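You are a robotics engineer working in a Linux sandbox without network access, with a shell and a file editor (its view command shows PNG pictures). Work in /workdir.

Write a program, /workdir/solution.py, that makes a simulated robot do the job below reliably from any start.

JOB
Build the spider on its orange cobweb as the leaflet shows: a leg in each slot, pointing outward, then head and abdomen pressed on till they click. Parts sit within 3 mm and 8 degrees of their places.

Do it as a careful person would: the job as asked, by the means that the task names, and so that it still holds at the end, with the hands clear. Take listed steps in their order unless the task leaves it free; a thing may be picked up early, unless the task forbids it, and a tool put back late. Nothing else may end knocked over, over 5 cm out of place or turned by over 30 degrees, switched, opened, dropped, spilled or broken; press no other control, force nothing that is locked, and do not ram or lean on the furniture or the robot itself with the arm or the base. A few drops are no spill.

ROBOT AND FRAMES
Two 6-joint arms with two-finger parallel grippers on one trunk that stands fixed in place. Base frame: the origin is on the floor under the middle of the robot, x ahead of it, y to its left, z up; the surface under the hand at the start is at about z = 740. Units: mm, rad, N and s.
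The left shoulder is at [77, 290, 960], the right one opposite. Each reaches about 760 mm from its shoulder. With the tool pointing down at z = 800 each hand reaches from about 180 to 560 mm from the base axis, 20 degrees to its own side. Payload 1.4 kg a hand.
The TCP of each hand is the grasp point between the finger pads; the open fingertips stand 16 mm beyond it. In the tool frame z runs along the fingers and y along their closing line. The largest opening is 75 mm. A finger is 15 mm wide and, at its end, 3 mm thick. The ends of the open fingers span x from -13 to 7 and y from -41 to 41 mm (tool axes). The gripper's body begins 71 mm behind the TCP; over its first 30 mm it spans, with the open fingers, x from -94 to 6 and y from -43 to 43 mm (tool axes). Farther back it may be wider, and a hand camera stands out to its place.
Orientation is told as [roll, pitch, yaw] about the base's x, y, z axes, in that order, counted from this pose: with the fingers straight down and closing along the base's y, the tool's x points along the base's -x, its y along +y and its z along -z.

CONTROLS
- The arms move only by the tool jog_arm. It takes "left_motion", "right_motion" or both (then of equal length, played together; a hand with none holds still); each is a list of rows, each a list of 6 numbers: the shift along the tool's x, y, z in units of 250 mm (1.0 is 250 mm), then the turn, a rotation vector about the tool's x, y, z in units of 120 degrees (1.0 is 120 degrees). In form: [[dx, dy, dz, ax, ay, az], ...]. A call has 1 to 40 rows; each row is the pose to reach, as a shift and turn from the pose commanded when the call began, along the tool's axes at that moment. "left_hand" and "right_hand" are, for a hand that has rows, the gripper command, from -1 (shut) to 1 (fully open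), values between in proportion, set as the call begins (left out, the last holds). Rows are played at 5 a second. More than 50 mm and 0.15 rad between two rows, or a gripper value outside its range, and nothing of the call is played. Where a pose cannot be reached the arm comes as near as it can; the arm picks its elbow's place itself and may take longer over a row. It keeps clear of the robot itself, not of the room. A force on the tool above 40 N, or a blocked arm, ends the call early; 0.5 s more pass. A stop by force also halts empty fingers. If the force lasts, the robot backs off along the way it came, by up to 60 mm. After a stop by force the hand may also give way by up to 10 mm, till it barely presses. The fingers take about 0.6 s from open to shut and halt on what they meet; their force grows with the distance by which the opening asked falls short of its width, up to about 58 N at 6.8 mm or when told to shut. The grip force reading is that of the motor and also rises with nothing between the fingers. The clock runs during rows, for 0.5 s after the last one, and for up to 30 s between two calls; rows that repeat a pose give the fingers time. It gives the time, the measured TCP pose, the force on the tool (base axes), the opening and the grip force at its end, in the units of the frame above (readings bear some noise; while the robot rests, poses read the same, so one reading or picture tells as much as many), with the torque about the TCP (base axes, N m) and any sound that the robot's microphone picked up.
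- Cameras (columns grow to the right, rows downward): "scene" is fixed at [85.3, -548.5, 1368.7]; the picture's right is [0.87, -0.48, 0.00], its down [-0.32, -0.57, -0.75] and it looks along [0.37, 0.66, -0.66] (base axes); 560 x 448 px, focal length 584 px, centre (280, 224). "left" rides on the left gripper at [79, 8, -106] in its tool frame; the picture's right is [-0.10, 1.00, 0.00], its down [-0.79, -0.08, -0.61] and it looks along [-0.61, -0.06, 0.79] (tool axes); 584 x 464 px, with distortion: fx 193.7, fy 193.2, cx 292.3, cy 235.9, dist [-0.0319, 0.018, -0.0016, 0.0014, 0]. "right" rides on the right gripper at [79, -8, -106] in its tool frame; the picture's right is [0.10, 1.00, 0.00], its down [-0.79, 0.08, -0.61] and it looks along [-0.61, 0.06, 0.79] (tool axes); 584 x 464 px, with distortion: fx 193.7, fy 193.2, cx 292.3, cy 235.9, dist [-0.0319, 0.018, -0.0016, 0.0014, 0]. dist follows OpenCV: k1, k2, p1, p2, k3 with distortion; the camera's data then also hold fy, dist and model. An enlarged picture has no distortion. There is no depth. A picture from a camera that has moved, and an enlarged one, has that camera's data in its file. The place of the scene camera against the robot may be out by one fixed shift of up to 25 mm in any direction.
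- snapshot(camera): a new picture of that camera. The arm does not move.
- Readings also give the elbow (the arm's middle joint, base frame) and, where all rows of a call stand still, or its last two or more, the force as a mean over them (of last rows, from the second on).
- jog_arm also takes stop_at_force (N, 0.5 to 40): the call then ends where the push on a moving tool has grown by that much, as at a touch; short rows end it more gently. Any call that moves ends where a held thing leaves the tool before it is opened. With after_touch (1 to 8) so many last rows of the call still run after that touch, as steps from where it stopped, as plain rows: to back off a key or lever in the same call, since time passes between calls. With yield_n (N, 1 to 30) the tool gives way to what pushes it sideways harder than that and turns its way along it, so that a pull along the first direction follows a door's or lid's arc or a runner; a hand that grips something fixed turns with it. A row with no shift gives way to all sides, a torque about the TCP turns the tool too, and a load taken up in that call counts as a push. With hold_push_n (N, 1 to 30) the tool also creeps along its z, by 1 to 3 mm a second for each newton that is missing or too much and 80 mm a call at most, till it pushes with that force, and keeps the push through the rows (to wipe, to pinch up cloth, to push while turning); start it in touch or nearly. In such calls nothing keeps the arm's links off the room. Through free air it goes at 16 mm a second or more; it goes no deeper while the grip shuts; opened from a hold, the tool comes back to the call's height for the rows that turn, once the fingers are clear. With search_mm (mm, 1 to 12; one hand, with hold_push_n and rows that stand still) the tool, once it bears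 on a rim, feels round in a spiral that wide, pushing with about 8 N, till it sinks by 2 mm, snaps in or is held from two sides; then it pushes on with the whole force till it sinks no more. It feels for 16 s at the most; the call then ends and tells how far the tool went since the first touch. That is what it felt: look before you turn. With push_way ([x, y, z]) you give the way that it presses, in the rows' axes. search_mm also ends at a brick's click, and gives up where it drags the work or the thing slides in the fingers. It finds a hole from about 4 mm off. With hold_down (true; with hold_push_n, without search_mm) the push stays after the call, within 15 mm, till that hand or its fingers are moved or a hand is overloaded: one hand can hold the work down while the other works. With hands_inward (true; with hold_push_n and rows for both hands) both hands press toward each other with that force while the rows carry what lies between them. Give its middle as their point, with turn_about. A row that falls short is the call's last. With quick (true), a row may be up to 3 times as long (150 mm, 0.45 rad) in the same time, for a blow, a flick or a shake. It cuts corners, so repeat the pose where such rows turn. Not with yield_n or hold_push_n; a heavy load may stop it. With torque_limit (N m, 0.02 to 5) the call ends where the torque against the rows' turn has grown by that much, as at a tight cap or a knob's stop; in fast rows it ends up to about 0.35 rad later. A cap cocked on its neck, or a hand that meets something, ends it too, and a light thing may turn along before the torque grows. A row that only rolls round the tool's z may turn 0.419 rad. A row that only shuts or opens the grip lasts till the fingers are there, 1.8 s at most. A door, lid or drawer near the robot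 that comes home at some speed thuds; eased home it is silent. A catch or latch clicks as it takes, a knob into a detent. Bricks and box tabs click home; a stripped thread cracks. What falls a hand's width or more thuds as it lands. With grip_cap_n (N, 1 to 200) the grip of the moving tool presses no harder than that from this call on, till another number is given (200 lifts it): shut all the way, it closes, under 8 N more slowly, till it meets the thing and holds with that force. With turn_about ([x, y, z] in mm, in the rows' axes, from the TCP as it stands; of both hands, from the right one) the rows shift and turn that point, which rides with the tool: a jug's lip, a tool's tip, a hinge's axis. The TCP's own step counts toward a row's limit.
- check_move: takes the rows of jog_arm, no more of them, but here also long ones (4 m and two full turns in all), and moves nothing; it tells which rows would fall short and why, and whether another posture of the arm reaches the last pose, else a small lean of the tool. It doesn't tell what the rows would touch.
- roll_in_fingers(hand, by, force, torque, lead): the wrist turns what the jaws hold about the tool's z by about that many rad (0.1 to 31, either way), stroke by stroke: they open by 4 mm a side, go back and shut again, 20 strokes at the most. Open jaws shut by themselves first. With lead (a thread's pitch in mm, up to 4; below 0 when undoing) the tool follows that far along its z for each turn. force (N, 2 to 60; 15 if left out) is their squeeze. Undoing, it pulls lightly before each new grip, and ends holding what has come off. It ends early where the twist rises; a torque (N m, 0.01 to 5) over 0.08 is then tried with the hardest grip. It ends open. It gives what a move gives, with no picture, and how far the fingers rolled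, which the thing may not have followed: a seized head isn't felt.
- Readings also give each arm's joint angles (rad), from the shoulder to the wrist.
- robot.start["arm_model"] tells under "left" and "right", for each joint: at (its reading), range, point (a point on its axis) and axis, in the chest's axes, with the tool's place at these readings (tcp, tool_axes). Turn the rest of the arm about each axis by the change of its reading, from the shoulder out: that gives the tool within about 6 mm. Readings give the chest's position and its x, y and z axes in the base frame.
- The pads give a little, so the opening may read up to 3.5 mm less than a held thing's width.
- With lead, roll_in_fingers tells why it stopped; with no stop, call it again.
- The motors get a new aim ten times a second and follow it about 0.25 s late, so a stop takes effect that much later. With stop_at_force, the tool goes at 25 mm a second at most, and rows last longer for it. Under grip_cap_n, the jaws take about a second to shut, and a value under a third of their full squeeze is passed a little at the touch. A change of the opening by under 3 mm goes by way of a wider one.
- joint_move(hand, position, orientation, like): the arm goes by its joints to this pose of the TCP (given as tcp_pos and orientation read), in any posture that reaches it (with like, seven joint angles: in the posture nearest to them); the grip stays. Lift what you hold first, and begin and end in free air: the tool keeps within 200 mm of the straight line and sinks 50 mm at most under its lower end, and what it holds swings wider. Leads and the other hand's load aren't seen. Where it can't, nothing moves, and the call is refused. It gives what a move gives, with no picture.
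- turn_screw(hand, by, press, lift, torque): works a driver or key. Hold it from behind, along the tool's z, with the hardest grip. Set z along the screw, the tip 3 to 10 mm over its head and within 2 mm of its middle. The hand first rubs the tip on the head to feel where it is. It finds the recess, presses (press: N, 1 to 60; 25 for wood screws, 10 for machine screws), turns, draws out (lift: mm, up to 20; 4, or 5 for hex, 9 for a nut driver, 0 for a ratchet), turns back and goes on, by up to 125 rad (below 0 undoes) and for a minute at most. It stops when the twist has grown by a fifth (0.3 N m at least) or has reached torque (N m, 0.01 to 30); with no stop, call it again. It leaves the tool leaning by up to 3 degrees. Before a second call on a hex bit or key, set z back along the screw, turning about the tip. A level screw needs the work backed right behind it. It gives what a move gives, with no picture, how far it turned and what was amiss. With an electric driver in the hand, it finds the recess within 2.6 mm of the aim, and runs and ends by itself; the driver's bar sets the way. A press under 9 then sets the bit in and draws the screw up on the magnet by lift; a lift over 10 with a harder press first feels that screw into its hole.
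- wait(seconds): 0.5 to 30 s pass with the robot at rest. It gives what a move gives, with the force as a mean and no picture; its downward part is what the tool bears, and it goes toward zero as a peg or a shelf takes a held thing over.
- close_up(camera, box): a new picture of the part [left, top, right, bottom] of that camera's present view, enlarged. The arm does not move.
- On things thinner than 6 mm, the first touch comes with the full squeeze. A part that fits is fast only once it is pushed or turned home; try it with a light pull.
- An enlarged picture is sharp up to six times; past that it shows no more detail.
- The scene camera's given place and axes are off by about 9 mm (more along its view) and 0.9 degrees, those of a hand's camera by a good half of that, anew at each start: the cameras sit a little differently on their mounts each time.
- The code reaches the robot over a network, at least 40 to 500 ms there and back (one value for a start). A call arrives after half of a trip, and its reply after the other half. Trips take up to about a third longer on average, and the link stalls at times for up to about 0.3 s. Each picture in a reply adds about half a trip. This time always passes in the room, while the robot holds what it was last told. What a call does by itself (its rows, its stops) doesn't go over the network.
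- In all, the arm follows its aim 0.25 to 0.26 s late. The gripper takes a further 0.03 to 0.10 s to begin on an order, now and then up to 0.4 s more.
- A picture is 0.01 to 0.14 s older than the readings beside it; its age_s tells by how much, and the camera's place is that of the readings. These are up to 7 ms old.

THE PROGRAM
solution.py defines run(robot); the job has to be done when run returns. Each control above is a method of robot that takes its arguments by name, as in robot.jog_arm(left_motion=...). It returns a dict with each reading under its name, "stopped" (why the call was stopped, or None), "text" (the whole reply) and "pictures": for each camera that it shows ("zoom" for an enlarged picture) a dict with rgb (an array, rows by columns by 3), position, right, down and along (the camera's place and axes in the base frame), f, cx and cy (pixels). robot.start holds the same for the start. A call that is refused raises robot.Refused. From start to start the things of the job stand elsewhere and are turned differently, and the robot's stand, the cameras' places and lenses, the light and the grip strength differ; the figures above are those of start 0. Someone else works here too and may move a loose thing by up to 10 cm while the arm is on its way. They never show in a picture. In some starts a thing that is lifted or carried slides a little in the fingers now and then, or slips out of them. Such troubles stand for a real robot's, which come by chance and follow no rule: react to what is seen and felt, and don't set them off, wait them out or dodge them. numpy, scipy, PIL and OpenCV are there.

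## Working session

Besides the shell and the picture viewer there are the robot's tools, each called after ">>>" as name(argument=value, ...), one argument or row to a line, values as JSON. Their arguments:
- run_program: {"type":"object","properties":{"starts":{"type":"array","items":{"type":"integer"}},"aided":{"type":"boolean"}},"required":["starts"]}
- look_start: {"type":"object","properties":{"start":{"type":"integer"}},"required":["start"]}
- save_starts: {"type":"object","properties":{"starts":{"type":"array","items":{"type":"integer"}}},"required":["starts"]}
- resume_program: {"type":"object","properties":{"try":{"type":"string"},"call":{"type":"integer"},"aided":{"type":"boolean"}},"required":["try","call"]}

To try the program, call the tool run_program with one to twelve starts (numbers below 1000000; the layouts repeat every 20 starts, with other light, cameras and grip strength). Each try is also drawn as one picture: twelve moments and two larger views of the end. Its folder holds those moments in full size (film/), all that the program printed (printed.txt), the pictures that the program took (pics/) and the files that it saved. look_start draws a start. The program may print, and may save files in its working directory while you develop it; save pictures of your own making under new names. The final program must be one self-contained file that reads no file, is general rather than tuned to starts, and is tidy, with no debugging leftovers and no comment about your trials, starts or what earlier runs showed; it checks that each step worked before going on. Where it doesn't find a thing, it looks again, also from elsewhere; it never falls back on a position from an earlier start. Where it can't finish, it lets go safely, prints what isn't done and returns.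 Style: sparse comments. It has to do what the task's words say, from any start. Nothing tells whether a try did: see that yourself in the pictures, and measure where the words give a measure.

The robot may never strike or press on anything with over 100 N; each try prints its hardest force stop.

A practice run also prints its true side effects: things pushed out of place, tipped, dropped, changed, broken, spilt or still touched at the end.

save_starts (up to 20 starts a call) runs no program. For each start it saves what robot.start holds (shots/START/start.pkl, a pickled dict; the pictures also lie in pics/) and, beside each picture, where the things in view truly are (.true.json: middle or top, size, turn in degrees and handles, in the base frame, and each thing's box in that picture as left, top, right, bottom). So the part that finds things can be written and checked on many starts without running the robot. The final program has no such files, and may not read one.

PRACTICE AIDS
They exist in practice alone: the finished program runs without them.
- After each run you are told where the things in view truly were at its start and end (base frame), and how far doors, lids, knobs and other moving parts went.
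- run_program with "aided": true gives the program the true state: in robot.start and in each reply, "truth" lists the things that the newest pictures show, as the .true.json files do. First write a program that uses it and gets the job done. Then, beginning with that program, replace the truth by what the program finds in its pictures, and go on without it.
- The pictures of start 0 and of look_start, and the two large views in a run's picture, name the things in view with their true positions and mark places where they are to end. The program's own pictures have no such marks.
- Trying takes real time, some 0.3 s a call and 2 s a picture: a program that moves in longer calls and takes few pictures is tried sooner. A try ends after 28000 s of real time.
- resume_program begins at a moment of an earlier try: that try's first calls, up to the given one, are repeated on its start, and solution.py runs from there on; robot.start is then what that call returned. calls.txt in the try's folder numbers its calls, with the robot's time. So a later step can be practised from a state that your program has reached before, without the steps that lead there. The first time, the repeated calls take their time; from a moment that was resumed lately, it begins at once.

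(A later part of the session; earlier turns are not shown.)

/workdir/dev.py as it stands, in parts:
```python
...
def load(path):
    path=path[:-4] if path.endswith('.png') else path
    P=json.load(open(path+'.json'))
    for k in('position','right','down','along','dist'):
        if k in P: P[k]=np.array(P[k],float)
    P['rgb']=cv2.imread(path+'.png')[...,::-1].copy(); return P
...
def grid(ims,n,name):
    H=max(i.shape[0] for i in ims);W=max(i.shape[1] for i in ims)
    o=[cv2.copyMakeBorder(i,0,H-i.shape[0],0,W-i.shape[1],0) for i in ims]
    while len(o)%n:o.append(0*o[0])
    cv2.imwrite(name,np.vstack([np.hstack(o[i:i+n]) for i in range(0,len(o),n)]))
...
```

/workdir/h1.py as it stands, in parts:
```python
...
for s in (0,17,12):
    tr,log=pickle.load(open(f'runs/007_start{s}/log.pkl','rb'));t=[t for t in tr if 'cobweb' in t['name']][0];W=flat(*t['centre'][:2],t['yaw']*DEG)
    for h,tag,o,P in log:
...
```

```bash
cd /workdir && ls -la . src runs && cat src/a_geom.py src/b_fit.py
```

```text
.:
total 84
drwxr-xr-x  7 agent agent 4096 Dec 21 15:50 .
drwxr-xr-x 22 root  root  4096 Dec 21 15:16 ..
-rw-r--r--  1 agent agent 3268 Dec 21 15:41 dev.py
-rw-r--r--  1 agent agent  989 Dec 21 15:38 g1.py
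-rw-r--r--  1 agent agent 3354 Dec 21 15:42 g2.py
-rw-r--r--  1 agent agent  990 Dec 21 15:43 g3.py
-rw-r--r--  1 agent agent 4828 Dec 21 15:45 g4.py
-rw-r--r--  1 agent agent  687 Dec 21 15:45 g5.py
-rw-r--r--  1 agent agent  252 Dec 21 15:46 g6.py
-rw-r--r--  1 agent agent  877 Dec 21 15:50 h1.py
-rw-r--r--  1 agent agent 1167 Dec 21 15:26 kin0.py
-rw-r--r--  1 agent agent 2241 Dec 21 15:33 kin1.py
-rw-r--r--  1 agent agent  604 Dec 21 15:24 mont.py
drwxr-xr-x  2 agent agent 4096 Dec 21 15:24 pics
drwxr-xr-x 12 agent agent 4096 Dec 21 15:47 runs
drwxr-xr-x 22 agent agent 4096 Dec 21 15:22 shots
-rw-r--r--  1 agent agent 3585 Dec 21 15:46 solution.py
drwxr-xr-x  2 agent agent 4096 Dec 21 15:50 src
drwxr-xr-x  3 agent agent 4096 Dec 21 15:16 start0
-rw-r--r--  1 agent agent 1166 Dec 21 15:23 tab.py

runs:
total 48
drwxr-xr-x 12 agent agent 4096 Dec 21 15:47 .
drwxr-xr-x  7 agent agent 4096 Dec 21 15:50 ..
drwxr-xr-x  3 agent agent 4096 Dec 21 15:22 002_start1
drwxr-xr-x  4 agent agent 4096 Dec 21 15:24 003_start2
drwxr-xr-x  4 agent agent 4096 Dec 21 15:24 003_start5
drwxr-xr-x  4 agent agent 4096 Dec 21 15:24 003_start9
drwxr-xr-x  4 agent agent 4096 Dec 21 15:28 004_start0
drwxr-xr-x  4 agent agent 4096 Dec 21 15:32 005_start0
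drwxr-xr-x  4 agent agent 4096 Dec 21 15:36 006_start0
drwxr-xr-x  4 agent agent 4096 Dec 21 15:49 007_start0
drwxr-xr-x  4 agent agent 4096 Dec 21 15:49 007_start12
drwxr-xr-x  4 agent agent 4096 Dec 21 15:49 007_start17

src:
total 52
drwxr-xr-x 2 agent agent 4096 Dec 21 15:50 .
drwxr-xr-x 7 agent agent 4096 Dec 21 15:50 ..
-rw-r--r-- 1 agent agent 1734 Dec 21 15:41 a_geom.py
-rw-r--r-- 1 agent agent 8596 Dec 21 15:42 b_fit.py
-rw-r--r-- 1 agent agent 2712 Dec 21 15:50 c_models.py
-rw-r--r-- 1 agent agent 3183 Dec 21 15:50 d_find.py
-rw-r--r-- 1 agent agent  700 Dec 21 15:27 e1.py
-rw-r--r-- 1 agent agent 1667 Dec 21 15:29 e2.py
-rw-r--r-- 1 agent agent 1101 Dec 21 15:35 e3.py
-rw-r--r-- 1 agent agent 1414 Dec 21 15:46 e4.py
-rw-r--r-- 1 agent agent 2171 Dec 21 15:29 xlib.py
import itertools

import cv2
import numpy as np
from scipy.ndimage import gaussian_filter1d
from scipy.spatial.transform import Rotation

TABLE = 740.0
HANDS = ("left", "right")
DOWN = np.diag([-1.0, 1.0, -1.0])
DEG = np.pi / 180
EX, EY, EZ = np.eye(3)


# ---------------------------------------------------------------- geometry

def rot(v):
    return cv2.Rodrigues(np.asarray(v, float))[0]


def rotvec(R):
    return Rotation.from_matrix(R[:3, :3]).as_rotvec()


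def pose(p=(0, 0, 0), R=None):
    T = np.eye(4)
    T[:3, 3] = p
    if R is not None:
        T[:3, :3] = R
    return T


def flat(x, y, yaw, z=TABLE):
    return pose((x, y, z), rot(EZ * yaw))


def inv(T):
    return pose(-T[:3, :3].T @ T[:3, 3], T[:3, :3].T)


def apply(T, X):
    return np.asarray(X, float) @ T[:3, :3].T + T[:3, 3]


def twist(v):
    return pose(v[:3], rot(v[3:]))


def untwist(T):
    return np.r_[T[:3, 3], rotvec(T)]


def shifted(T, d):
    return pose(T[:3, 3] + d, T[:3, :3])


def heading(T):
    return np.arctan2(T[1, 0] - T[0, 1], T[0, 0] + T[1, 1])


def tilt(T):
    return np.arccos(np.clip(T[2, 2], -1, 1))


def levelled(T, z=TABLE):
    return flat(T[0, 3], T[1, 3], heading(T), z)


def wrap(a):
    return (a + np.pi) % (2 * np.pi) - np.pi


def unit(v):
    return v / (np.linalg.norm(v, axis=-1, keepdims=True) + 1e-12)


def norm(v):
    return float(np.linalg.norm(v))


def facing(yaw, lean=0.0):
    """Tool axes with the hand camera looking along yaw and the fingers leaning that way."""
    return rot(EZ * yaw) @ rot(-EY * lean) @ DOWN


def ramp(x, a, b):
    return np.clip((x - a) / (b - a), 0, 1)


def spread(mm, deg):
    return np.r_[np.broadcast_to(mm, 3), np.broadcast_to(deg, 3) * DEG].astype(float)


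# ---------------------------------------------------------------- fitting outlines to pictures

class View:
    def __init__(self, pic, gain=1.0):
        self.rgb = np.asarray(pic["rgb"], np.float32) * np.float32(gain)
        self.h, self.w = self.rgb.shape[:2]
        self.f = np.array([pic["f"], pic.get("fy", pic["f"])], float)
        self.c = np.array([pic["cx"], pic["cy"]], float) - 0.5
        self.dist = np.array(pic["dist"], float) if pic.get("dist") is not None else None
        self.mask = None

    def project(self, X):
        X = np.asarray(X, float)
        p = X[..., :2] / np.maximum(X[..., 2:], 1.0)
        if self.dist is not None:
            k1, k2, p1, p2 = self.dist[:4]
            x, y = p[..., 0], p[..., 1]
            r2 = np.minimum(x * x + y * y, 6.0)
            g = 1 + k1 * r2 + k2 * r2 * r2
            p = np.stack([x * g + 2 * p1 * x * y + p2 * (r2 + 2 * x * x),
                          y * g + p1 * (r2 + 2 * y * y) + 2 * p2 * x * y], -1)
        return p * self.f + self.c

    def rays(self, uv):
        uv = np.asarray(uv, float)
        X = np.concatenate([(uv - self.c) / self.f, np.ones(uv.shape[:-1] + (1,))], -1)
        for _ in range(0 if self.dist is None else 8):
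            X[..., :2] += (uv - self.project(X)) / self.f
        return X

    def inside(self, uv, margin=2):
        ok = (uv >= margin).all(-1) & (uv[..., 0] < self.w - 1 - margin) & (uv[..., 1] < self.h - 1 - margin)
        if self.mask is not None:
            i = np.clip(np.round(uv), 0, [self.w - 1, self.h - 1]).astype(int)
            ok &= self.mask[i[..., 1], i[..., 0]] == 0
        return ok

    def sample(self, uv):
        m = np.asarray(uv, np.float32).reshape(len(uv), -1, 2)
        return cv2.remap(self.rgb, m, None, cv2.INTER_LINEAR).reshape(uv.shape[:-1] + (3,))


def bright(c):
    return np.maximum(np.maximum(c[..., 0], c[..., 1]), c[..., 2])


def orange(c):
    r, g, b = c[..., 0] + 3, c[..., 1], c[..., 2]
    return ramp(g / r, 0.74, 0.66) * ramp(b / r, 0.58, 0.48) * ramp(r, 45, 70) * ramp(g - b, 2, 10)


def purple(c):
    r, g, b = c[..., 0], c[..., 1] + 3, c[..., 2]
    return ramp(b / g, 1.2, 1.45) * ramp(r / g, 0.95, 1.1) * ramp(b, 25, 40)


def slide(P, k):
    return np.roll(P, -k, 1)


def thread_line(P, scale):
    k = int(np.clip(round(0.9 * scale + 1), 2, 7))
    a, b = slide(P, -k), slide(P, k)
    red = gaussian_filter1d(P[..., 0], 0.2 * k, axis=1)
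    dip = 1 - 2 * red / (a[..., 0] + b[..., 0] + 1)
    return dip * ramp(dip, 0.0, 0.06) * np.minimum(orange(a), orange(b)) * 2


def step_edge(level, within):
    """Response to a fall of level(colour) on the way out of something that passes the test within."""
    def response(P, scale):
        v = level(P)
        return (slide(v, -1) - slide(v, 1)) * within(slide(P, -3), slide(P, 3))
    return response


def contrast_edge(within):
    def response(P, scale):
        d = np.linalg.norm(slide(P, -1) - slide(P, 1), axis=-1)
        a, b = slide(P, -3), slide(P, 3)
        return d / (bright(a) + bright(b) + 30) * 2 * within(a, b)
    return response


def blackness(a, b):
    return ramp(bright(a), 125, 95) * ramp(bright(b) / (bright(a) + 5), 1.1, 1.5)


EDGES = {
    "thread": thread_line,
    "orange": contrast_edge(lambda a, b: orange(a) * (1 - orange(b))),
    "purple": contrast_edge(lambda a, b: purple(a) * (1 - purple(b))),
    "black": contrast_edge(blackness),
    "any": contrast_edge(lambda a, b: 1.0),
}


def marks(X, along, out, kind):
    """Outline points with their direction along the edge and a direction across it, outward."""
    X = np.asarray(X, float).reshape(-1, 3)
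    return X, np.broadcast_to(along, X.shape), np.broadcast_to(out, X.shape), kind


def segment(a, b, out, kind, gap=1.5, trim=0.5):
    a, b = np.asarray(a, float), np.asarray(b, float)
    n = norm(b - a)
    t = np.linspace(trim, n - trim, max(2, int(round(n / gap)))) / n
    return marks(a + t[:, None] * (b - a), (b - a) / n, np.asarray(out, float), kind)


def merged(groups):
    kinds = sorted({g[3] for g in groups})
    return [tuple(np.vstack([g[i] for g in groups if g[3] == k]) for i in range(3)) + (k,) for k in kinds]


def normals(view, T, X, along, out):
    uv = view.project(apply(T, X))
    t = unit(view.project(apply(T, X + 0.1 * along)) - uv)
    n = np.stack([t[:, 1], -t[:, 0]], 1)
    flip = ((view.project(apply(T, X + 0.1 * out)) - uv) * n).sum(1) < 0
    return uv, np.where(flip[:, None], -n, n)


def responses(view, T, model, reach):
    """Edge strength along the normal of every outline point that lies in the picture."""
    got = []
    for X, along, out, kind in model(inv(T)[:3, 3]):
        uv, n = normals(view, T, X, along, out)
        depth = apply(T, X)[:, 2]
        ok = view.inside(uv, 4) & (depth > 20)
        if ok.sum() < 2:
            continue
        X, uv, n = X[ok], uv[ok], n[ok]
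        s = np.arange(-reach - 8, reach + 9.0)
        line = uv[:, None] + s[None, :, None] * n[:, None]
        t = np.stack([-n[:, 1], n[:, 0]], 1)[:, None]
        P = (view.sample(line - t) + view.sample(line) + view.sample(line + t)) / 3
        R = EDGES[kind](gaussian_filter1d(P, 0.7, axis=1), view.f[0] / np.median(depth[ok]))
        got.append((X, uv, n, (np.maximum(R, 0) * view.inside(line))[:, 8:-8]))
    return [np.concatenate(g) for g in zip(*got)] if got else None


def peaks(R, reach):
    s = np.arange(-reach, reach + 1.0)
    top = (R >= slide(R, 1)) & (R > slide(R, -1))
    top[:, [0, -1]] = False
    i = np.argmax(top * np.sqrt(R) * np.exp(-0.5 * (s / (0.7 * reach)) ** 2), 1).clip(1, 2 * reach - 1)
    row = np.arange(len(R))
    a, b, c = R[row, i - 1], R[row, i], R[row, i + 1]
    d = s[i] + np.clip(0.5 * (a - c) / np.minimum(a - 2 * b + c, -1e-6), -1, 1)
    return d, ramp(b, 0.03, 0.15) * top[row, i]


def slopes(view, T, X, n):
    base = view.project(apply(T, X))
    steps = np.diag([0.01] * 3 + [1e-4] * 3)
    return np.stack([((view.project(apply(T @ twist(e), X)) - base) * n).sum(1) / e.sum() for e in steps], 1)


class Fit:
    def __init__(self, T, hits=0.0, count=1, cov=None):
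        self.T, self.hits, self.share, self.cov = T, hits, hits / max(count, 1), cov


def fit(view, model, T, sigma, prior=None, reaches=(12, 8, 5, 3, 3)):
    """Pose of model in the camera. sigma is the doubt of prior, along the model's own axes."""
    prior = T if prior is None else prior
    weight = np.linalg.inv(sigma) if np.ndim(sigma) == 2 else np.diag(sigma ** -2.0)
    for reach in reaches:
        got = responses(view, T, model, reach)
        if got is None:
            return Fit(T)
        X, uv, n, R = got
        d, w0 = peaks(R, reach)
        J, off, x = slopes(view, T, X, n), untwist(inv(prior) @ T), np.zeros(6)
        trust = min(1.0, 60.0 / len(X)) / (0.2 * reach) ** 2
        for scale in np.geomspace(reach, max(0.25 * reach, 0.7), 6):
            w = w0 / (1 + ((d - J @ x) / scale) ** 2) ** 2 * trust
            H = J.T @ (J * w[:, None]) + weight
            x = np.linalg.solve(H, J.T @ (w * d) - weight @ off)
        T = T @ twist(x)
    return Fit(T, float((w0 * (np.abs(d - J @ x) < 1.0)).sum()), len(X), np.linalg.inv(H))


def sweep(view, model, T, reach, keep=3):
    """Poses, turned about the camera, at which the outline lies best on the picture's edges."""
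    got = responses(view, T, model, int(1.5 * reach) + 2)
    if got is None:
        return [T]
    X, uv, n, R = got
    R = gaussian_filter1d(np.minimum(R, 0.25), 1.2 + reach / 25, axis=1)
    g = np.arange(-reach, reach + 1.0, max(1, reach // 20))
    shifts = np.stack(np.meshgrid(g, g), -1).reshape(-1, 2)
    pick = np.arange(len(X))[::max(1, len(X) // 300)]
    score = R[pick, np.round(shifts @ n[pick].T).astype(int) + R.shape[1] // 2].sum(1)
    middle, found = uv.mean(0), []
    for _ in range(keep):
        best = shifts[np.argmax(score)]
        score[np.linalg.norm(shifts - best, axis=1) < max(5, reach / 4)] = -1
        a, b = unit(view.rays([middle, middle + best]))
        found.append(pose(R=rot(np.cross(a, b))) @ T)
    return found


def search(view, model, T, sigma, mm, turns=(0,), keep=2, enough=2.0):
    """Like fit, from a guess that may be mm off and turned by any of turns (degrees)."""
    reach = int(np.clip(mm * view.f[0] / max(norm(T[:3, 3]), 50), 4, 90))
    best = Fit(T)
    for turn in turns:
        for S in sweep(view, model, T @ flat(0, 0, turn * DEG, 0), reach, keep):
            best = max(best, fit(view, model, S, sigma, T), key=lambda r: r.hits)
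            if best.share > enough:
                return best
    return best
```

```bash
cd /workdir && cat src/c_models.py src/d_find.py dev.py
```

```text
# ---------------------------------------------------------------- the kit's parts (mm, origin on the table)

PLATE, DISC, NECK, PEG = 4.0, 23.75, 31.3, 40.5
POST_Y, POST = 62.0, 15.6
SLOT_R = 25.0
SLOTS = np.radians([230, 198, 166, 134, -50, -18, 14, 46])


def circle(r, z, n=48, phase=0.0):
    a = phase + 2 * np.pi * np.arange(n) / n
    return np.c_[r * np.cos(a), r * np.sin(a), np.full(n, float(z))]


def ring_marks(r, z, kind, n=48):
    u = circle(1, 0, n)
    return marks(circle(r, z, n), np.cross(EZ, u), u, kind)


def polygon(V, kind, gap, trim=1.0):
    return [segment(a, b, np.cross(b - a, EZ), kind, gap, trim) for a, b in zip(V, np.roll(V, -1, 0))]


def chosen(group, ok):
    return group[0][ok], group[1][ok], group[2][ok], group[3]


def behind_body(X, eye):
    hidden = np.zeros(len(X), bool)
    for y, r, top in ((0, 36, DISC), (0, 17.5, NECK), (0, 8, PEG), (POST_Y, 13.5, POST), (POST_Y, 8, POST + 9)):
        a = X[:, :2] - [0, y]
        d = (eye[:2] - X[:, :2]) * np.clip((top - X[:, 2]) / (eye[2] - X[:, 2]), 0, 1)[:, None]
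        s = np.clip(-(a * d).sum(1) / ((d * d).sum(1) + 1e-9), 0, 1)
        hidden |= (np.linalg.norm(a + s[:, None] * d, axis=1) < r) & (X[:, 2] < top - 1)
    return hidden


def web_threads():
    groups, sag = [], 1 - np.array([0, 0.116, 0.169, 0.169, 0.116, 0])
    for a in (15 + 30 * np.arange(12)) * DEG:
        u = np.array([np.cos(a), np.sin(a), 0])
        r = (np.arange(3, 7)[:, None] + [0.3, 0.55, 0.75]).reshape(-1, 1) * 94 / 7
        groups.append(marks(r * u + PLATE * EZ, u, np.cross(EZ, u), "thread"))
        b = a + np.arange(6) * 6 * DEG
        for r in np.arange(3, 8) * 94 / 7:
            V = np.c_[r * sag * np.cos(b), r * sag * np.sin(b), np.full(6, PLATE)]
            d = unit(np.diff(V, axis=0))
            groups.append(marks((V[1:] + V[:-1]) / 2, d, np.cross(EZ, d), "thread"))
    return merged(groups)[0]


THREADS = web_threads()
RIM = merged(polygon(circle(100, PLATE, 12, 15 * DEG), "orange", 8, 5))[0]
SLOT_RIMS = merged([g for a in SLOTS for g in polygon(
    np.array([[-5.3, -3.3, DISC], [5.3, -3.3, DISC], [5.3, 3.3, DISC], [-5.3, 3.3, DISC]]) @ rot(EZ * a).T
    + SLOT_R * rot(EZ * a)[:, 0], "any", 2.5)])[0]


def disc_edge(eye):
    g = ring_marks(34.2, DISC, "purple")
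    return chosen(g, ((eye - g[0]) * g[2]).sum(1) < 0)


def web_outline(eye):
    return [ring_marks(98.3, PLATE - 1, "orange", 90), disc_edge(eye)]


def web_model(eye):
    far = chosen(RIM, ((eye - RIM[0]) * RIM[2]).sum(1) < 0)
    return [chosen(g, ~behind_body(g[0], eye)) for g in (THREADS, far)] + [disc_edge(eye)]


def web_and_slots(eye):
    return web_model(eye) + [chosen(SLOT_RIMS, ~behind_body(SLOT_RIMS[0], eye))]


# ---------------------------------------------------------------- finding things anywhere in a picture

def on_plane(view, camera, uv, z):
    d = view.rays(uv) @ camera[:3, :3].T
    return camera[:3, 3] + d * ((z - camera[2, 3]) / np.minimum(d[..., 2:], -0.05))


def colour_at(view, T, X, test):
    """Mean of a colour test over those model points that are in the picture, and their share."""
    Y = apply(T, X)
    uv = view.project(Y)
    ok = view.inside(uv) & (Y[:, 2] > 20)
    return (float(test(view.sample(uv[ok])).mean()) if ok.any() else 0.0), float(ok.mean())


def blobs(view, camera, mask, z):
    """Middle on the plane z and area across the line of sight (mm2) of each patch of mask."""
    n, labels, stats, middles = cv2.connectedComponentsWithStats(mask.astype(np.uint8))
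    for i in range(1, n):
        if stats[i, 4] >= 4:
            ray = view.rays(middles[i])
            p = on_plane(view, camera, middles[i], z)
            area = stats[i, 4] * (norm(p - camera[:3, 3]) / view.f[0]) ** 2 / norm(ray) ** 3
            yield p, area


def closed(mask, k=5):
    return cv2.morphologyEx(mask.astype(np.uint8), cv2.MORPH_CLOSE, np.ones((k, k), np.uint8))


def settle_web(view, T, sigma):
    """Fits the outline, then the threads; the heading is right but for a multiple of 30 degrees."""
    size = view.f[0] / norm(T[:3, 3])
    reaches = [int(np.clip(r * size, 3, 60)) for r in (22, 14, 8, 4)]
    T = fit(view, web_outline, T, sigma, reaches=reaches).T
    turns = [T @ flat(0, 0, a * DEG, 0) for a in range(-15, 15, 3)]
    reach = int(np.clip(3 * size, 3, 12))
    S = max((fit(view, web_model, S, sigma, reaches=(reach,)) for S in turns), key=lambda r: r.hits).T
    return fit(view, web_model, S, sigma, reaches=(reach, reach, 4, 3, 3))


def post_side(view, T):
    spot = np.vstack([circle(r, POST, 8) for r in (3, 8)]) + POST_Y * EY
    turns = [T @ flat(0, 0, k * 30 * DEG, 0) for k in range(12)]
    score = np.array([np.prod(colour_at(view, S, spot, purple)) - 0.5 * colour_at(view, S, spot, orange)[0]
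                      - behind_body(spot - POST_Y * EY + apply(inv(T) @ S, POST_Y * EY) + 12 * EZ, inv(T)[:3, 3]).mean()
                      for S in turns])
    best, second = np.argsort(-score)[:2]
    return turns[best] if score[best] > 0.35 and score[best] > score[second] + 0.3 else None


def find_web(view, camera, expect=None):
    """The cobweb in the camera, or None. With expect (its heading), the rear post need not show."""
    found = []
    for p, area in blobs(view, camera, closed(purple(view.rgb) > 0.5), TABLE + DISC):
        T = inv(camera) @ flat(p[0], p[1], expect or 0.0)
        share, seen = colour_at(view, T, np.vstack([circle(65, PLATE), circle(80, PLATE)]), orange)
        if 900 < area < 9000 and share > 0.3 and seen > 0.3:
            r = settle_web(view, T, spread(25, 4))
            if r.share > 0.3 and r.hits > 70 and tilt(camera @ r.T) < 12 * DEG:
                found.append(r)
    if not found:
        return None
    r = max(found, key=lambda r: r.hits)
    T = post_side(view, r.T)
    if T is None and expect is None:
        return None
    r.T = r.T if T is None else T
    return r

import json,cv2,numpy as np
np.set_printoptions(precision=2,suppress=True,linewidth=160)
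def load(path):
    path=path[:-4] if path.endswith('.png') else path
    P=json.load(open(path+'.json'))
    for k in('position','right','down','along','dist'):
        if k in P: P[k]=np.array(P[k],float)
    P['rgb']=cv2.imread(path+'.png')[...,::-1].copy(); return P
def KM(P): return np.array([[P['f'],0,P['cx']],[0,P.get('fy',P['f']),P['cy']],[0,0,1]])
def lib(*names):
    import glob
    src=''.join(open(f).read() for f in sorted(glob.glob('/workdir/src/[a-w]_*.py')) if not names or f.split('/')[-1][0] in names)
    return compile(src,'lib','exec')
def campose(P):
    T=np.eye(4);u,_,v=np.linalg.svd(np.array([P['right'],P['down'],P['along']]).T);T[:3,:3]=u@v;T[:3,3]=P['position'];return T
def draw(view,items,sc=2,name=None):
    im=cv2.resize(np.clip(view.rgb,0,255).astype(np.uint8),None,fx=sc,fy=sc,interpolation=cv2.INTER_CUBIC)[...,::-1].copy()
    for k,(model,T) in enumerate(items):
        col=[(0,255,0),(255,255,0),(0,255,255),(255,0,255)][k%4]
        for g in model(np.linalg.inv(T)[:3,3]):
            for p in (view.project(g[0]@T[:3,:3].T+T[:3,3])+0.5)*sc-0.5:
                if abs(p).max()<5000: cv2.circle(im,tuple(int(round(a*16)) for a in p),12,col,-1,cv2.LINE_AA,4)
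    if name: cv2.imwrite(name,im)
    return im
def grid(ims,n,name):
    H=max(i.shape[0] for i in ims);W=max(i.shape[1] for i in ims)
    o=[cv2.copyMakeBorder(i,0,H-i.shape[0],0,W-i.shape[1],0) for i in ims]
    while len(o)%n:o.append(0*o[0])
    cv2.imwrite(name,np.vstack([np.hstack(o[i:i+n]) for i in range(0,len(o),n)]))
def bundle(G,views,Ts,mk,p0,sp,reaches=(8,6,4,3,3),fix=None):
    """joint fit of shape params p and one pose per view; mk(p) gives a model with a fixed set of marks per eye"""
    p=np.array(p0,float);Ts=list(Ts);n=len(p);sp=np.broadcast_to(sp,n)
    for reach in reaches:
        rows=[];models=[mk(p+0.01*e) for e in np.eye(n)];m0=mk(p)
        for k,(v,T) in enumerate(zip(views,Ts)):
            eye=np.linalg.inv(T)[:3,3]
            X0=np.vstack([g[0] for g in m0(eye)])
            X,uv,nn,R=G['responses'](v,T,m0,reach);d,w=G['peaks'](R,reach)
            from scipy.spatial import cKDTree
            idx=cKDTree(X0).query(X)[1]
            J=np.zeros((len(X),n+6*len(Ts)))
            for j,m in enumerate(models):
                X1=np.vstack([g[0] for g in m(eye)])
                X1=X1[idx] if len(X1)==len(X0) else X1[cKDTree(X1).query(X)[1]]
                J[:,j]=((v.project(G['apply'](T,X1))-uv)*nn).sum(1)/0.01
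            J[:,n+6*k:n+6*k+6]=G['slopes'](v,T,X,nn);rows.append((J,d,w))
        J,d,w0=[np.concatenate(a) for a in zip(*rows)];x=np.zeros(J.shape[1])
        W=np.r_[1/sp**2,np.tile(1/np.array([20,20,20,.1,.1,.1])**2 if fix is None else 1/fix**2,len(Ts))];off=np.r_[p-p0,np.zeros(6*len(Ts))]
        for sc in np.geomspace(reach,0.8,8):
            w=w0/(1+((d-J@x)/sc)**2)**2
            H=J.T@(J*w[:,None])+np.diag(W);x=np.linalg.solve(H,J.T@(w*d)-W*off)
        p+=x[:n];Ts=[T@G['twist'](x[n+6*k:n+6*k+6]) for k,T in enumerate(Ts)]
        r=d-J@x;print(reach,'inl',(w0*(abs(r)<1)).sum().round(),'of',len(d),'rms',np.sqrt((w*r*r).sum()/w.sum()).round(3))
    return p,Ts,np.sqrt(np.diag(np.linalg.inv(H)))[:n]
```

```bash
cd /workdir && cat g4.py kin1.py src/xlib.py src/e4.py
```

```text
from dev import *
from scipy.spatial import ConvexHull
exec(lib('a','b'))
def wood(c):
    r,g,b=c[...,0]+3,c[...,1],c[...,2]
    return ramp(b/r,0.72,0.62)*ramp(r,50,70)*ramp(g/r,0.5,0.58)
EDGES['wood']=contrast_edge(lambda a,b: wood(a)*ramp(bright(b),50,70))
class Solid:
    def __init__(s,V,gap=1.5):
        H=ConvexHull(V);s.planes=H.equations;s.edges=[]
        for i,(tri,nb) in enumerate(zip(H.simplices,H.neighbors)):
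            for k,j in enumerate(nb):
                if j>i and H.equations[i,:3]@H.equations[j,:3]<0.999:
                    a,b=V[np.sort(np.delete(tri,k))]
                    if norm(a-b)>2: s.edges.append((a,b,H.equations[i,:3],H.equations[j,:3]))
        s.edges.sort(key=lambda e:tuple(np.round(np.r_[e[0],e[1]]*0.77+.1)));s.gap=gap
    def outline(s,eye,kind,crease=None):
        G=[]
        for a,b,m,n in s.edges:
            v=unit(eye-a);p,q=m@v,n@v
            if p*q<0: G.append(segment(a,b,m+n,kind,s.gap,1.0))
            elif crease and min(p,q)>0.1 and m@n<0.3: G.append(segment(a,b,m+n,crease,s.gap,1.0))
        return G
    def depth(s,X): return (X@s.planes[:,:3].T+s.planes[:,3]).max(-1)
def box(x,y,z): return np.array(list(itertools.product(x,y,z)),float)
names='tx ty tz0 tz1 ch chz hx hz kx kz ax az fx fz rf0 rf1 rk rt0 rt1 rs0 rs1 bf bk bt bs0 bs1 rho rw rh re'.split()
p0=[4.6,3,8.5,27.5,0.6,1.0, 3,24,31,60,55,29,63,2.6, 4.4,4.4,5,4,3.8,3.7,2.6, 3.6,3.7,3.5,3.3,2.5,2.2, 9,18.5,14]
def legparts(q):
    P=lambda a:np.array([q[a+'x'],0,q[a+'z']])
    limbs=[(P('h'),P('k'),q['rf0'],q['rf1'],q['bf'],q['bf'],np.r_[np.linspace(.1,.4,10),np.linspace(.68,.85,5)]),
      (P('k'),P('a'),q['rt0'],q['rt1'],q['bt'],q['bt'],np.linspace(.2,.82,12)),(P('a'),P('f'),q['rs0'],q['rs1'],q['bs0'],q['bs1'],np.linspace(.25,.95,10))]
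    knobs=[(P('k'),q['rk'],q['bk']),(P('f'),q['rs1'],q['bs1'])]
    tab=Solid(np.vstack([box((-q['tx'],q['tx']),(-q['ty'],q['ty']),(q['tz0']+q['chz'],q['tz1'])),box((q['ch']-q['tx'],q['tx']-q['ch']),(q['ch']-q['ty'],q['ty']-q['ch']),(q['tz0'],))]),1.1)
    return limbs,knobs,tab
def support(m,r,b,rho):
    r=np.reshape(r,(-1,1));b=np.reshape(b,(-1,1))
    return (r-rho)*m*[1,0,1]/np.sqrt(1.003-m[:,1:2]**2)+(b-rho)*np.tanh(m[:,1:2]*20)*EY+rho*m
def legmodel(q):
    limbs,knobs,tab=legparts(q);rho=q['rho']
    def depth(X):
        d=tab.depth(X)
        for a,b,r0,r1,b0,b1,_ in limbs:
            Y=X*[1,0,1]-a;t=np.clip(Y@(b-a)/((b-a)@(b-a)),0,1)
            u=np.linalg.norm(Y-t[...,None]*(b-a),axis=-1)-(r0+t*(r1-r0))+rho;w=np.abs(X[...,1])-(b0+t*(b1-b0))+rho
            d=np.minimum(d,np.hypot(np.maximum(u,0),np.maximum(w,0))-rho)
        return d
    def model(eye):
        G=tab.outline(eye,'black')
        for a,b,r0,r1,b0,b1,t in limbs:
            C=a+t[:,None]*(b-a);m=unit(np.cross(b-a,eye-C))
            for s in (m,-m): G.append(marks(C+support(s,r0+t*(r1-r0),b0+t*(b1-b0),rho),unit(b-a),s,'black'))
        for c,r,b in knobs:
            v=unit(eye-c);e=unit(np.cross(v,EY+.01));a=np.arange(16)[:,None]*np.pi/8;m=np.cos(a)*e+np.sin(a)*np.cross(v,e)
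            G.append(marks(c+support(m,r,b,rho),np.cross(v,m),m,'black'))
        return merged(G)
    return model,depth
def clear(G,eye,depth,span=np.arange(-70,70,2.),lim=-0.3):
    o=[]
    for X,a,u,k in G:
        ok=depth(X[:,None]+span[None,:,None]*unit(eye-X)[:,None]).min(1)>lim;o.append((X[ok],a[ok],u[ok],k))
    return o
def mk(p):
    q=dict(zip(names,p));leg,depth=legmodel(q);rack=Solid(box((-q['rw'],q['rw']),(-63-q['re'],63+q['re']),(0,q['rh'])),3.3)
    def model(eye):
        G=rack.outline(eye,'wood','wood')
        for y in (-63,-21,21,63):
            e=eye-y*EY
            G+=[(X+y*EY,a,u,k) for X,a,u,k in clear(clear(leg(e),e,depth),e,rack.depth if 0 else (lambda Y:rack.depth(Y+y*EY)),np.arange(0,70,2.))]
        return merged(G)
    return model
def mk1(p):
    leg,depth=legmodel(dict(zip(names,p)))
    return lambda eye:clear(leg(eye),eye,depth)
if __name__=='__main__':
    L=[('005_start0/pics/%03d_zoom'%k,(401,-160,-90),(0,7,-13)) for k in (5,6,11,12,16,17,22,26,31)]
    L+=[('003_start9/pics/002_zoom',(501,124,90),(-8,7,-3)),('003_start9/pics/003_zoom',(501,-160,-90),(-8,7,-3)),('003_start2/pics/002_zoom',(401,124,90),(-14,5,-9)),('003_start2/pics/003_zoom',(401,-160,-90),(-14,5,-9))]
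    V=[];Ts=[];m=mk(p0)
    for f,(x,y,a),d in L:
        P=load('runs/'+f);v=View(P);T=inv(campose(P))@flat(x,y,a*DEG)
        if '005' in f[:3]:
            C=campose(P);T=inv(pose(C[:3,3]+d,rot(EZ*4.5*DEG)@C[:3,:3]))@flat(x,y,a*DEG)
        r=search(v,m,T,spread(10,3),18,(0,),4);r=fit(v,m,r.T,spread(10,3),T,(20,14,10,6,3));print(f,r.hits,r.share,untwist(inv(T)@r.T)/spread(1,1));V.append(v);Ts.append(r.T)
    import pickle;pickle.dump((V,Ts),open('/tmp/legv.pkl','wb'))
    grid([draw(v,[(m,T)],0.8) for v,T in zip(V,Ts)],4,'pics/a.png')
import pickle,json,numpy as np,sys
sys.path.insert(0,'src')
from xlib import *
S=pickle.load(open('shots/0/start.pkl','rb'))
class K:
    def __init__(s,m):
        idx=[0,1,3,4,5,6]
        s.a=np.array(m['axis'])[idx]; s.a/=np.linalg.norm(s.a,axis=1)[:,None]
        s.p=np.array(m['point'])[idx]+[0,0,960]; s.q0=np.array(m['at'])[idx]; s.rg=np.array(m['range'])[idx]
        s.t=np.array(m['tcp'])+[0,0,960]; u,_,v=np.linalg.svd(np.array(m['tool_axes']).T); s.R=u@v
    def fk(s,q):
        R=np.eye(3);t=np.zeros(3);A=[];P=[]
        for a,p,d in zip(s.a,s.p,q-s.q0):
            A.append(R@a);P.append(R@p+t)
            r=cv2.Rodrigues(a*d)[0]; t=t+R@(p-r@p);R=R@r
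        e=R@s.t+t;A=np.array(A)
        return e,R@s.R,np.vstack([np.cross(A,e-np.array(P)).T,A.T*200])
    def ik(s,p,R,mg=0.08,q4=0.35):
        lo,hi=s.rg[:,0]+mg,s.rg[:,1]-mg; lo[2]=q4
        az=np.arctan2(p[1]-s.p[0,1],p[0]-s.p[0,0]); yaw=np.arctan2(R[1,1],R[0,1])-np.pi/2
        d=(yaw-az+np.pi)%(2*np.pi)-np.pi
        q=np.clip(np.array([az*s.a[0,2],0.9,1.1,1.1,1.57,d*np.sign(s.a[5,2])]),lo,hi)
        for i in range(25):
            e,E,J=s.fk(q); r=np.r_[p-e,200*cv2.Rodrigues(R@E.T)[0].ravel()]
            if np.abs(r).max()<0.1: return q
            dq=np.linalg.solve(J.T@J+25*np.eye(6),J.T@r); q=np.clip(q+dq*min(1,0.4/np.abs(dq).max()),lo,hi)
KK={h:K(S['arm_model'][h]) for h in ('left','right')}
def rng(h,p,yaw):
    ok=[l for l in range(-40,61,10) if KK[h].ik(p,tool(yaw,l)) is not None]
    return f'{ok[0]:3d}..{ok[-1]:3d}' if ok else '   --   '
if __name__=='__main__':
  for c,yaw in (((388,-3),-93),((449,-23),-85),((490,49),-92),((525,-34),91),((550,30),1),((527,-19),13)):
    print('stand',c,yaw,' hip-side L,R | foot-side L,R')
    for a in (-45,-15,15,45,135,165,195,225):
        th=(yaw+a+180)%360-180; p=np.array([c[0]+54*np.cos(np.radians(th)),c[1]+54*np.sin(np.radians(th)),800])
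        print(f'{th:5d}',rng('left',p,th),rng('right',p,th),'|',rng('left',p,th+180),rng('right',p,th+180))
  for y,th in ((150,90),(200,90),(250,90),(-186,-90),(-136,-90),(-86,-90)):
    for x in (288,338,438,514,564):
        p=np.array([x,y,797.])
        print(x,y,rng('left',p,th),rng('right',p,th),'|',rng('left',p,th+180),rng('right',p,th+180))
import numpy as np, cv2, time, pickle
from scipy.spatial.transform import Rotation as Ro
np.set_printoptions(precision=2,suppress=True,linewidth=160)
R0=np.diag([-1.,1,-1])
def rv(v): return Ro.from_rotvec(v).as_matrix()
def lg(R): return Ro.from_matrix(R).as_rotvec()
def tool(yaw,lean=0,roll=0):
    return rv([0,0,np.radians(yaw)])@rv([0,-np.radians(lean),0])@rv([np.radians(roll),0,0])@R0
def rpy(R): return Ro.from_matrix(R@R0).as_euler('xyz')
class X:
    def __init__(s,robot): s.r=robot; s.o=robot.start; s.log=[]; s.zooms=[]
    def pose(s,h): return np.array(s.o[h+'_tcp_pos']),Ro.from_euler('xyz',s.o[h+'_orientation']).as_matrix()@R0
    def took(s,o):
        if 'left_tcp_pos' in o: s.o=o
        return o
    def jm(s,h,p,R,**k):
        try: return s.took(s.r.joint_move(hand=h,position=[float(a) for a in p],orientation=[float(a) for a in rpy(R)],**k))
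        except s.r.Refused as e: print('refused',e)
    def rel(s,h,d,w=(0,0,0),step=20,hold=1,grip=None,**k):
        p,R=s.pose(h); d=R.T@np.array(d,float); w=R.T@np.array(w,float)
        n=int(max(1,np.ceil(np.linalg.norm(d)/step),np.ceil(np.linalg.norm(w)/0.1)))
        rows=[[*(d*min(i,n)/n/250),*(w*min(i,n)/n/np.radians(120))] for i in range(1,n+1+hold)]
        a={h+'_motion':[[float(x) for x in r] for r in rows]}
        if grip is not None: a[h+'_hand']=grip
        return s.took(s.r.jog_arm(**a,**k))
    def go(s,h,p,R,n=2,**k):
        for i in range(n):
            a,A=s.pose(h); o=s.rel(h,np.array(p)-a,lg(R@A.T),**k)
        return o
    def show(s,h,tag=''):
        o=s.o; print(tag,'t',o['time_s'],o[h+'_tcp_pos'],np.degrees(o[h+'_orientation']),'F',o[h+'_contact_force'],'w',o[h+'_width'],o[h+'_gripper_force'],o['stopped'])
    def cam(s,h):
        return s.r.snapshot(camera=h)['pictures'][h]
    def zoom(s,c,P,p,r):
        d=np.array(p)-P['position']; z=d@P['along']
        x,y=d@P['right']/z,d@P['down']/z
        u,v=P['cx']+P['f']*x,P['cy']+P['f']*y
        hh=r*P['f']/z; H,W=P['rgb'].shape[:2]
        b=[int(max(0,u-hh*W/H)),int(max(0,v-hh)),int(min(W,u+hh*W/H)),int(min(H,v+hh))]
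        o=s.r.close_up(camera=c,box=b); Z=o['pictures']['zoom']
        return Z
def run(robot):
    x=X(robot); tr={t['name']:t for t in robot.start['truth']}
    c=np.array(tr['cobweb stand']['centre']); log=[]
    def shot(h,tag):
        P=x.cam(h); log.append((h,tag,{k:v for k,v in x.o.items() if k not in('pictures','truth')},P)); return P
    def zm(h,tag,P,p,r):
        Z=x.zoom(h,P,p,r); log.append((h,tag,{k:v for k,v in x.o.items() if k not in('pictures','truth')},Z))
    for h,s,o in(('left',1,'right'),('right',-1,'left')):
        x.jm(o,[300,-s*330,960],tool(0))
        if x.jm(h,[320,s*120,980],tool(-s*15,10)): P=shot(h,'survey')
        for g in (1,-0.3):
            if x.jm(h,[c[0]-80,c[1]+s*20,870],tool(0,0)):
                x.rel(h,[0,0,0],grip=g,hold=3); P=shot(h,'f'); zm(h,'fingers',P,x.pose(h)[0],40)
        for yaw,z,dz in ((-140,830,0),(-105,830,0),(-105,815,0),(-105,830,0),(-60,850,20),(45,830,0),(75,830,0),(75,815,0),(75,830,0)):
            a=np.radians(yaw*s); p=[c[0]+55*np.cos(a),c[1]+55*np.sin(a),z]
            if x.jm(h,p,tool(yaw*s,dz)): shot(h,'p')
        for n in ('spider head','spider abdomen'):
            if n in tr and tr[n]['centre'][1]*s>-60:
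                q=np.array(tr[n]['centre'])
                for yaw,ln in((-s*70,0),(s*20,25)):
                    x.rel(h,[0,0,0],grip=1)
                    if x.jm(h,q+[0,0,75],tool(yaw,ln)): P=shot(h,'near'); zm(h,n,P,q,42)
    pickle.dump((robot.start['truth'],log),open('log.pkl','wb'))
```

```bash
cd /workdir && python3 - <<'E'
import pickle,cv2,numpy as np
from dev import *
ims=[];fi=[]
for s in (0,17,12):
    tr,log=pickle.load(open(f'runs/007_start{s}/log.pkl','rb'))
    print(s,[(t['name'],t['centre'],t.get('turn') or t.get('yaw')) for t in tr if 'spider' in t['name'] and 'leg' not in t['name']])
    for i,(h,tag,o,P) in enumerate(log):
        if tag.startswith('spider'): ims.append(cv2.putText(cv2.resize(P['rgb'][...,::-1].copy(),None,fx=.6,fy=.6),f'{s} {i} {h}',(5,20),0,.6,(0,255,0),2))
        if tag=='fingers': fi.append(cv2.putText(cv2.resize(P['rgb'][...,::-1].copy(),None,fx=.6,fy=.6),f'{s} {i} {h} {o[h+"_width"]}',(5,20),0,.6,(0,255,0),2))
grid(ims,4,'pics/a.png');grid(fi,4,'pics/b.png')
print(tr[0])
E
```

```text
0 [('spider head', [263.0, 145.0, 753.0], 0.0), ('spider abdomen', [223.0, -85.0, 761.0], 91.0)]
17 [('spider head', [232.0, 93.0, 753.0], -40.0), ('spider abdomen', [525.0, -197.0, 761.0], 156.0)]
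12 [('spider head', [481.0, 189.0, 753.0], -124.0), ('spider abdomen', [498.0, -206.0, 761.0], -17.0)]
{'name': 'cobweb stand', 'centre': [370.0, 23.0, 760.0], 'size': [194.0, 194.0, 41.0], 'yaw': -91.0, 'tilt': 0, 'foot_top_z': [740.0, 781.0]}
```

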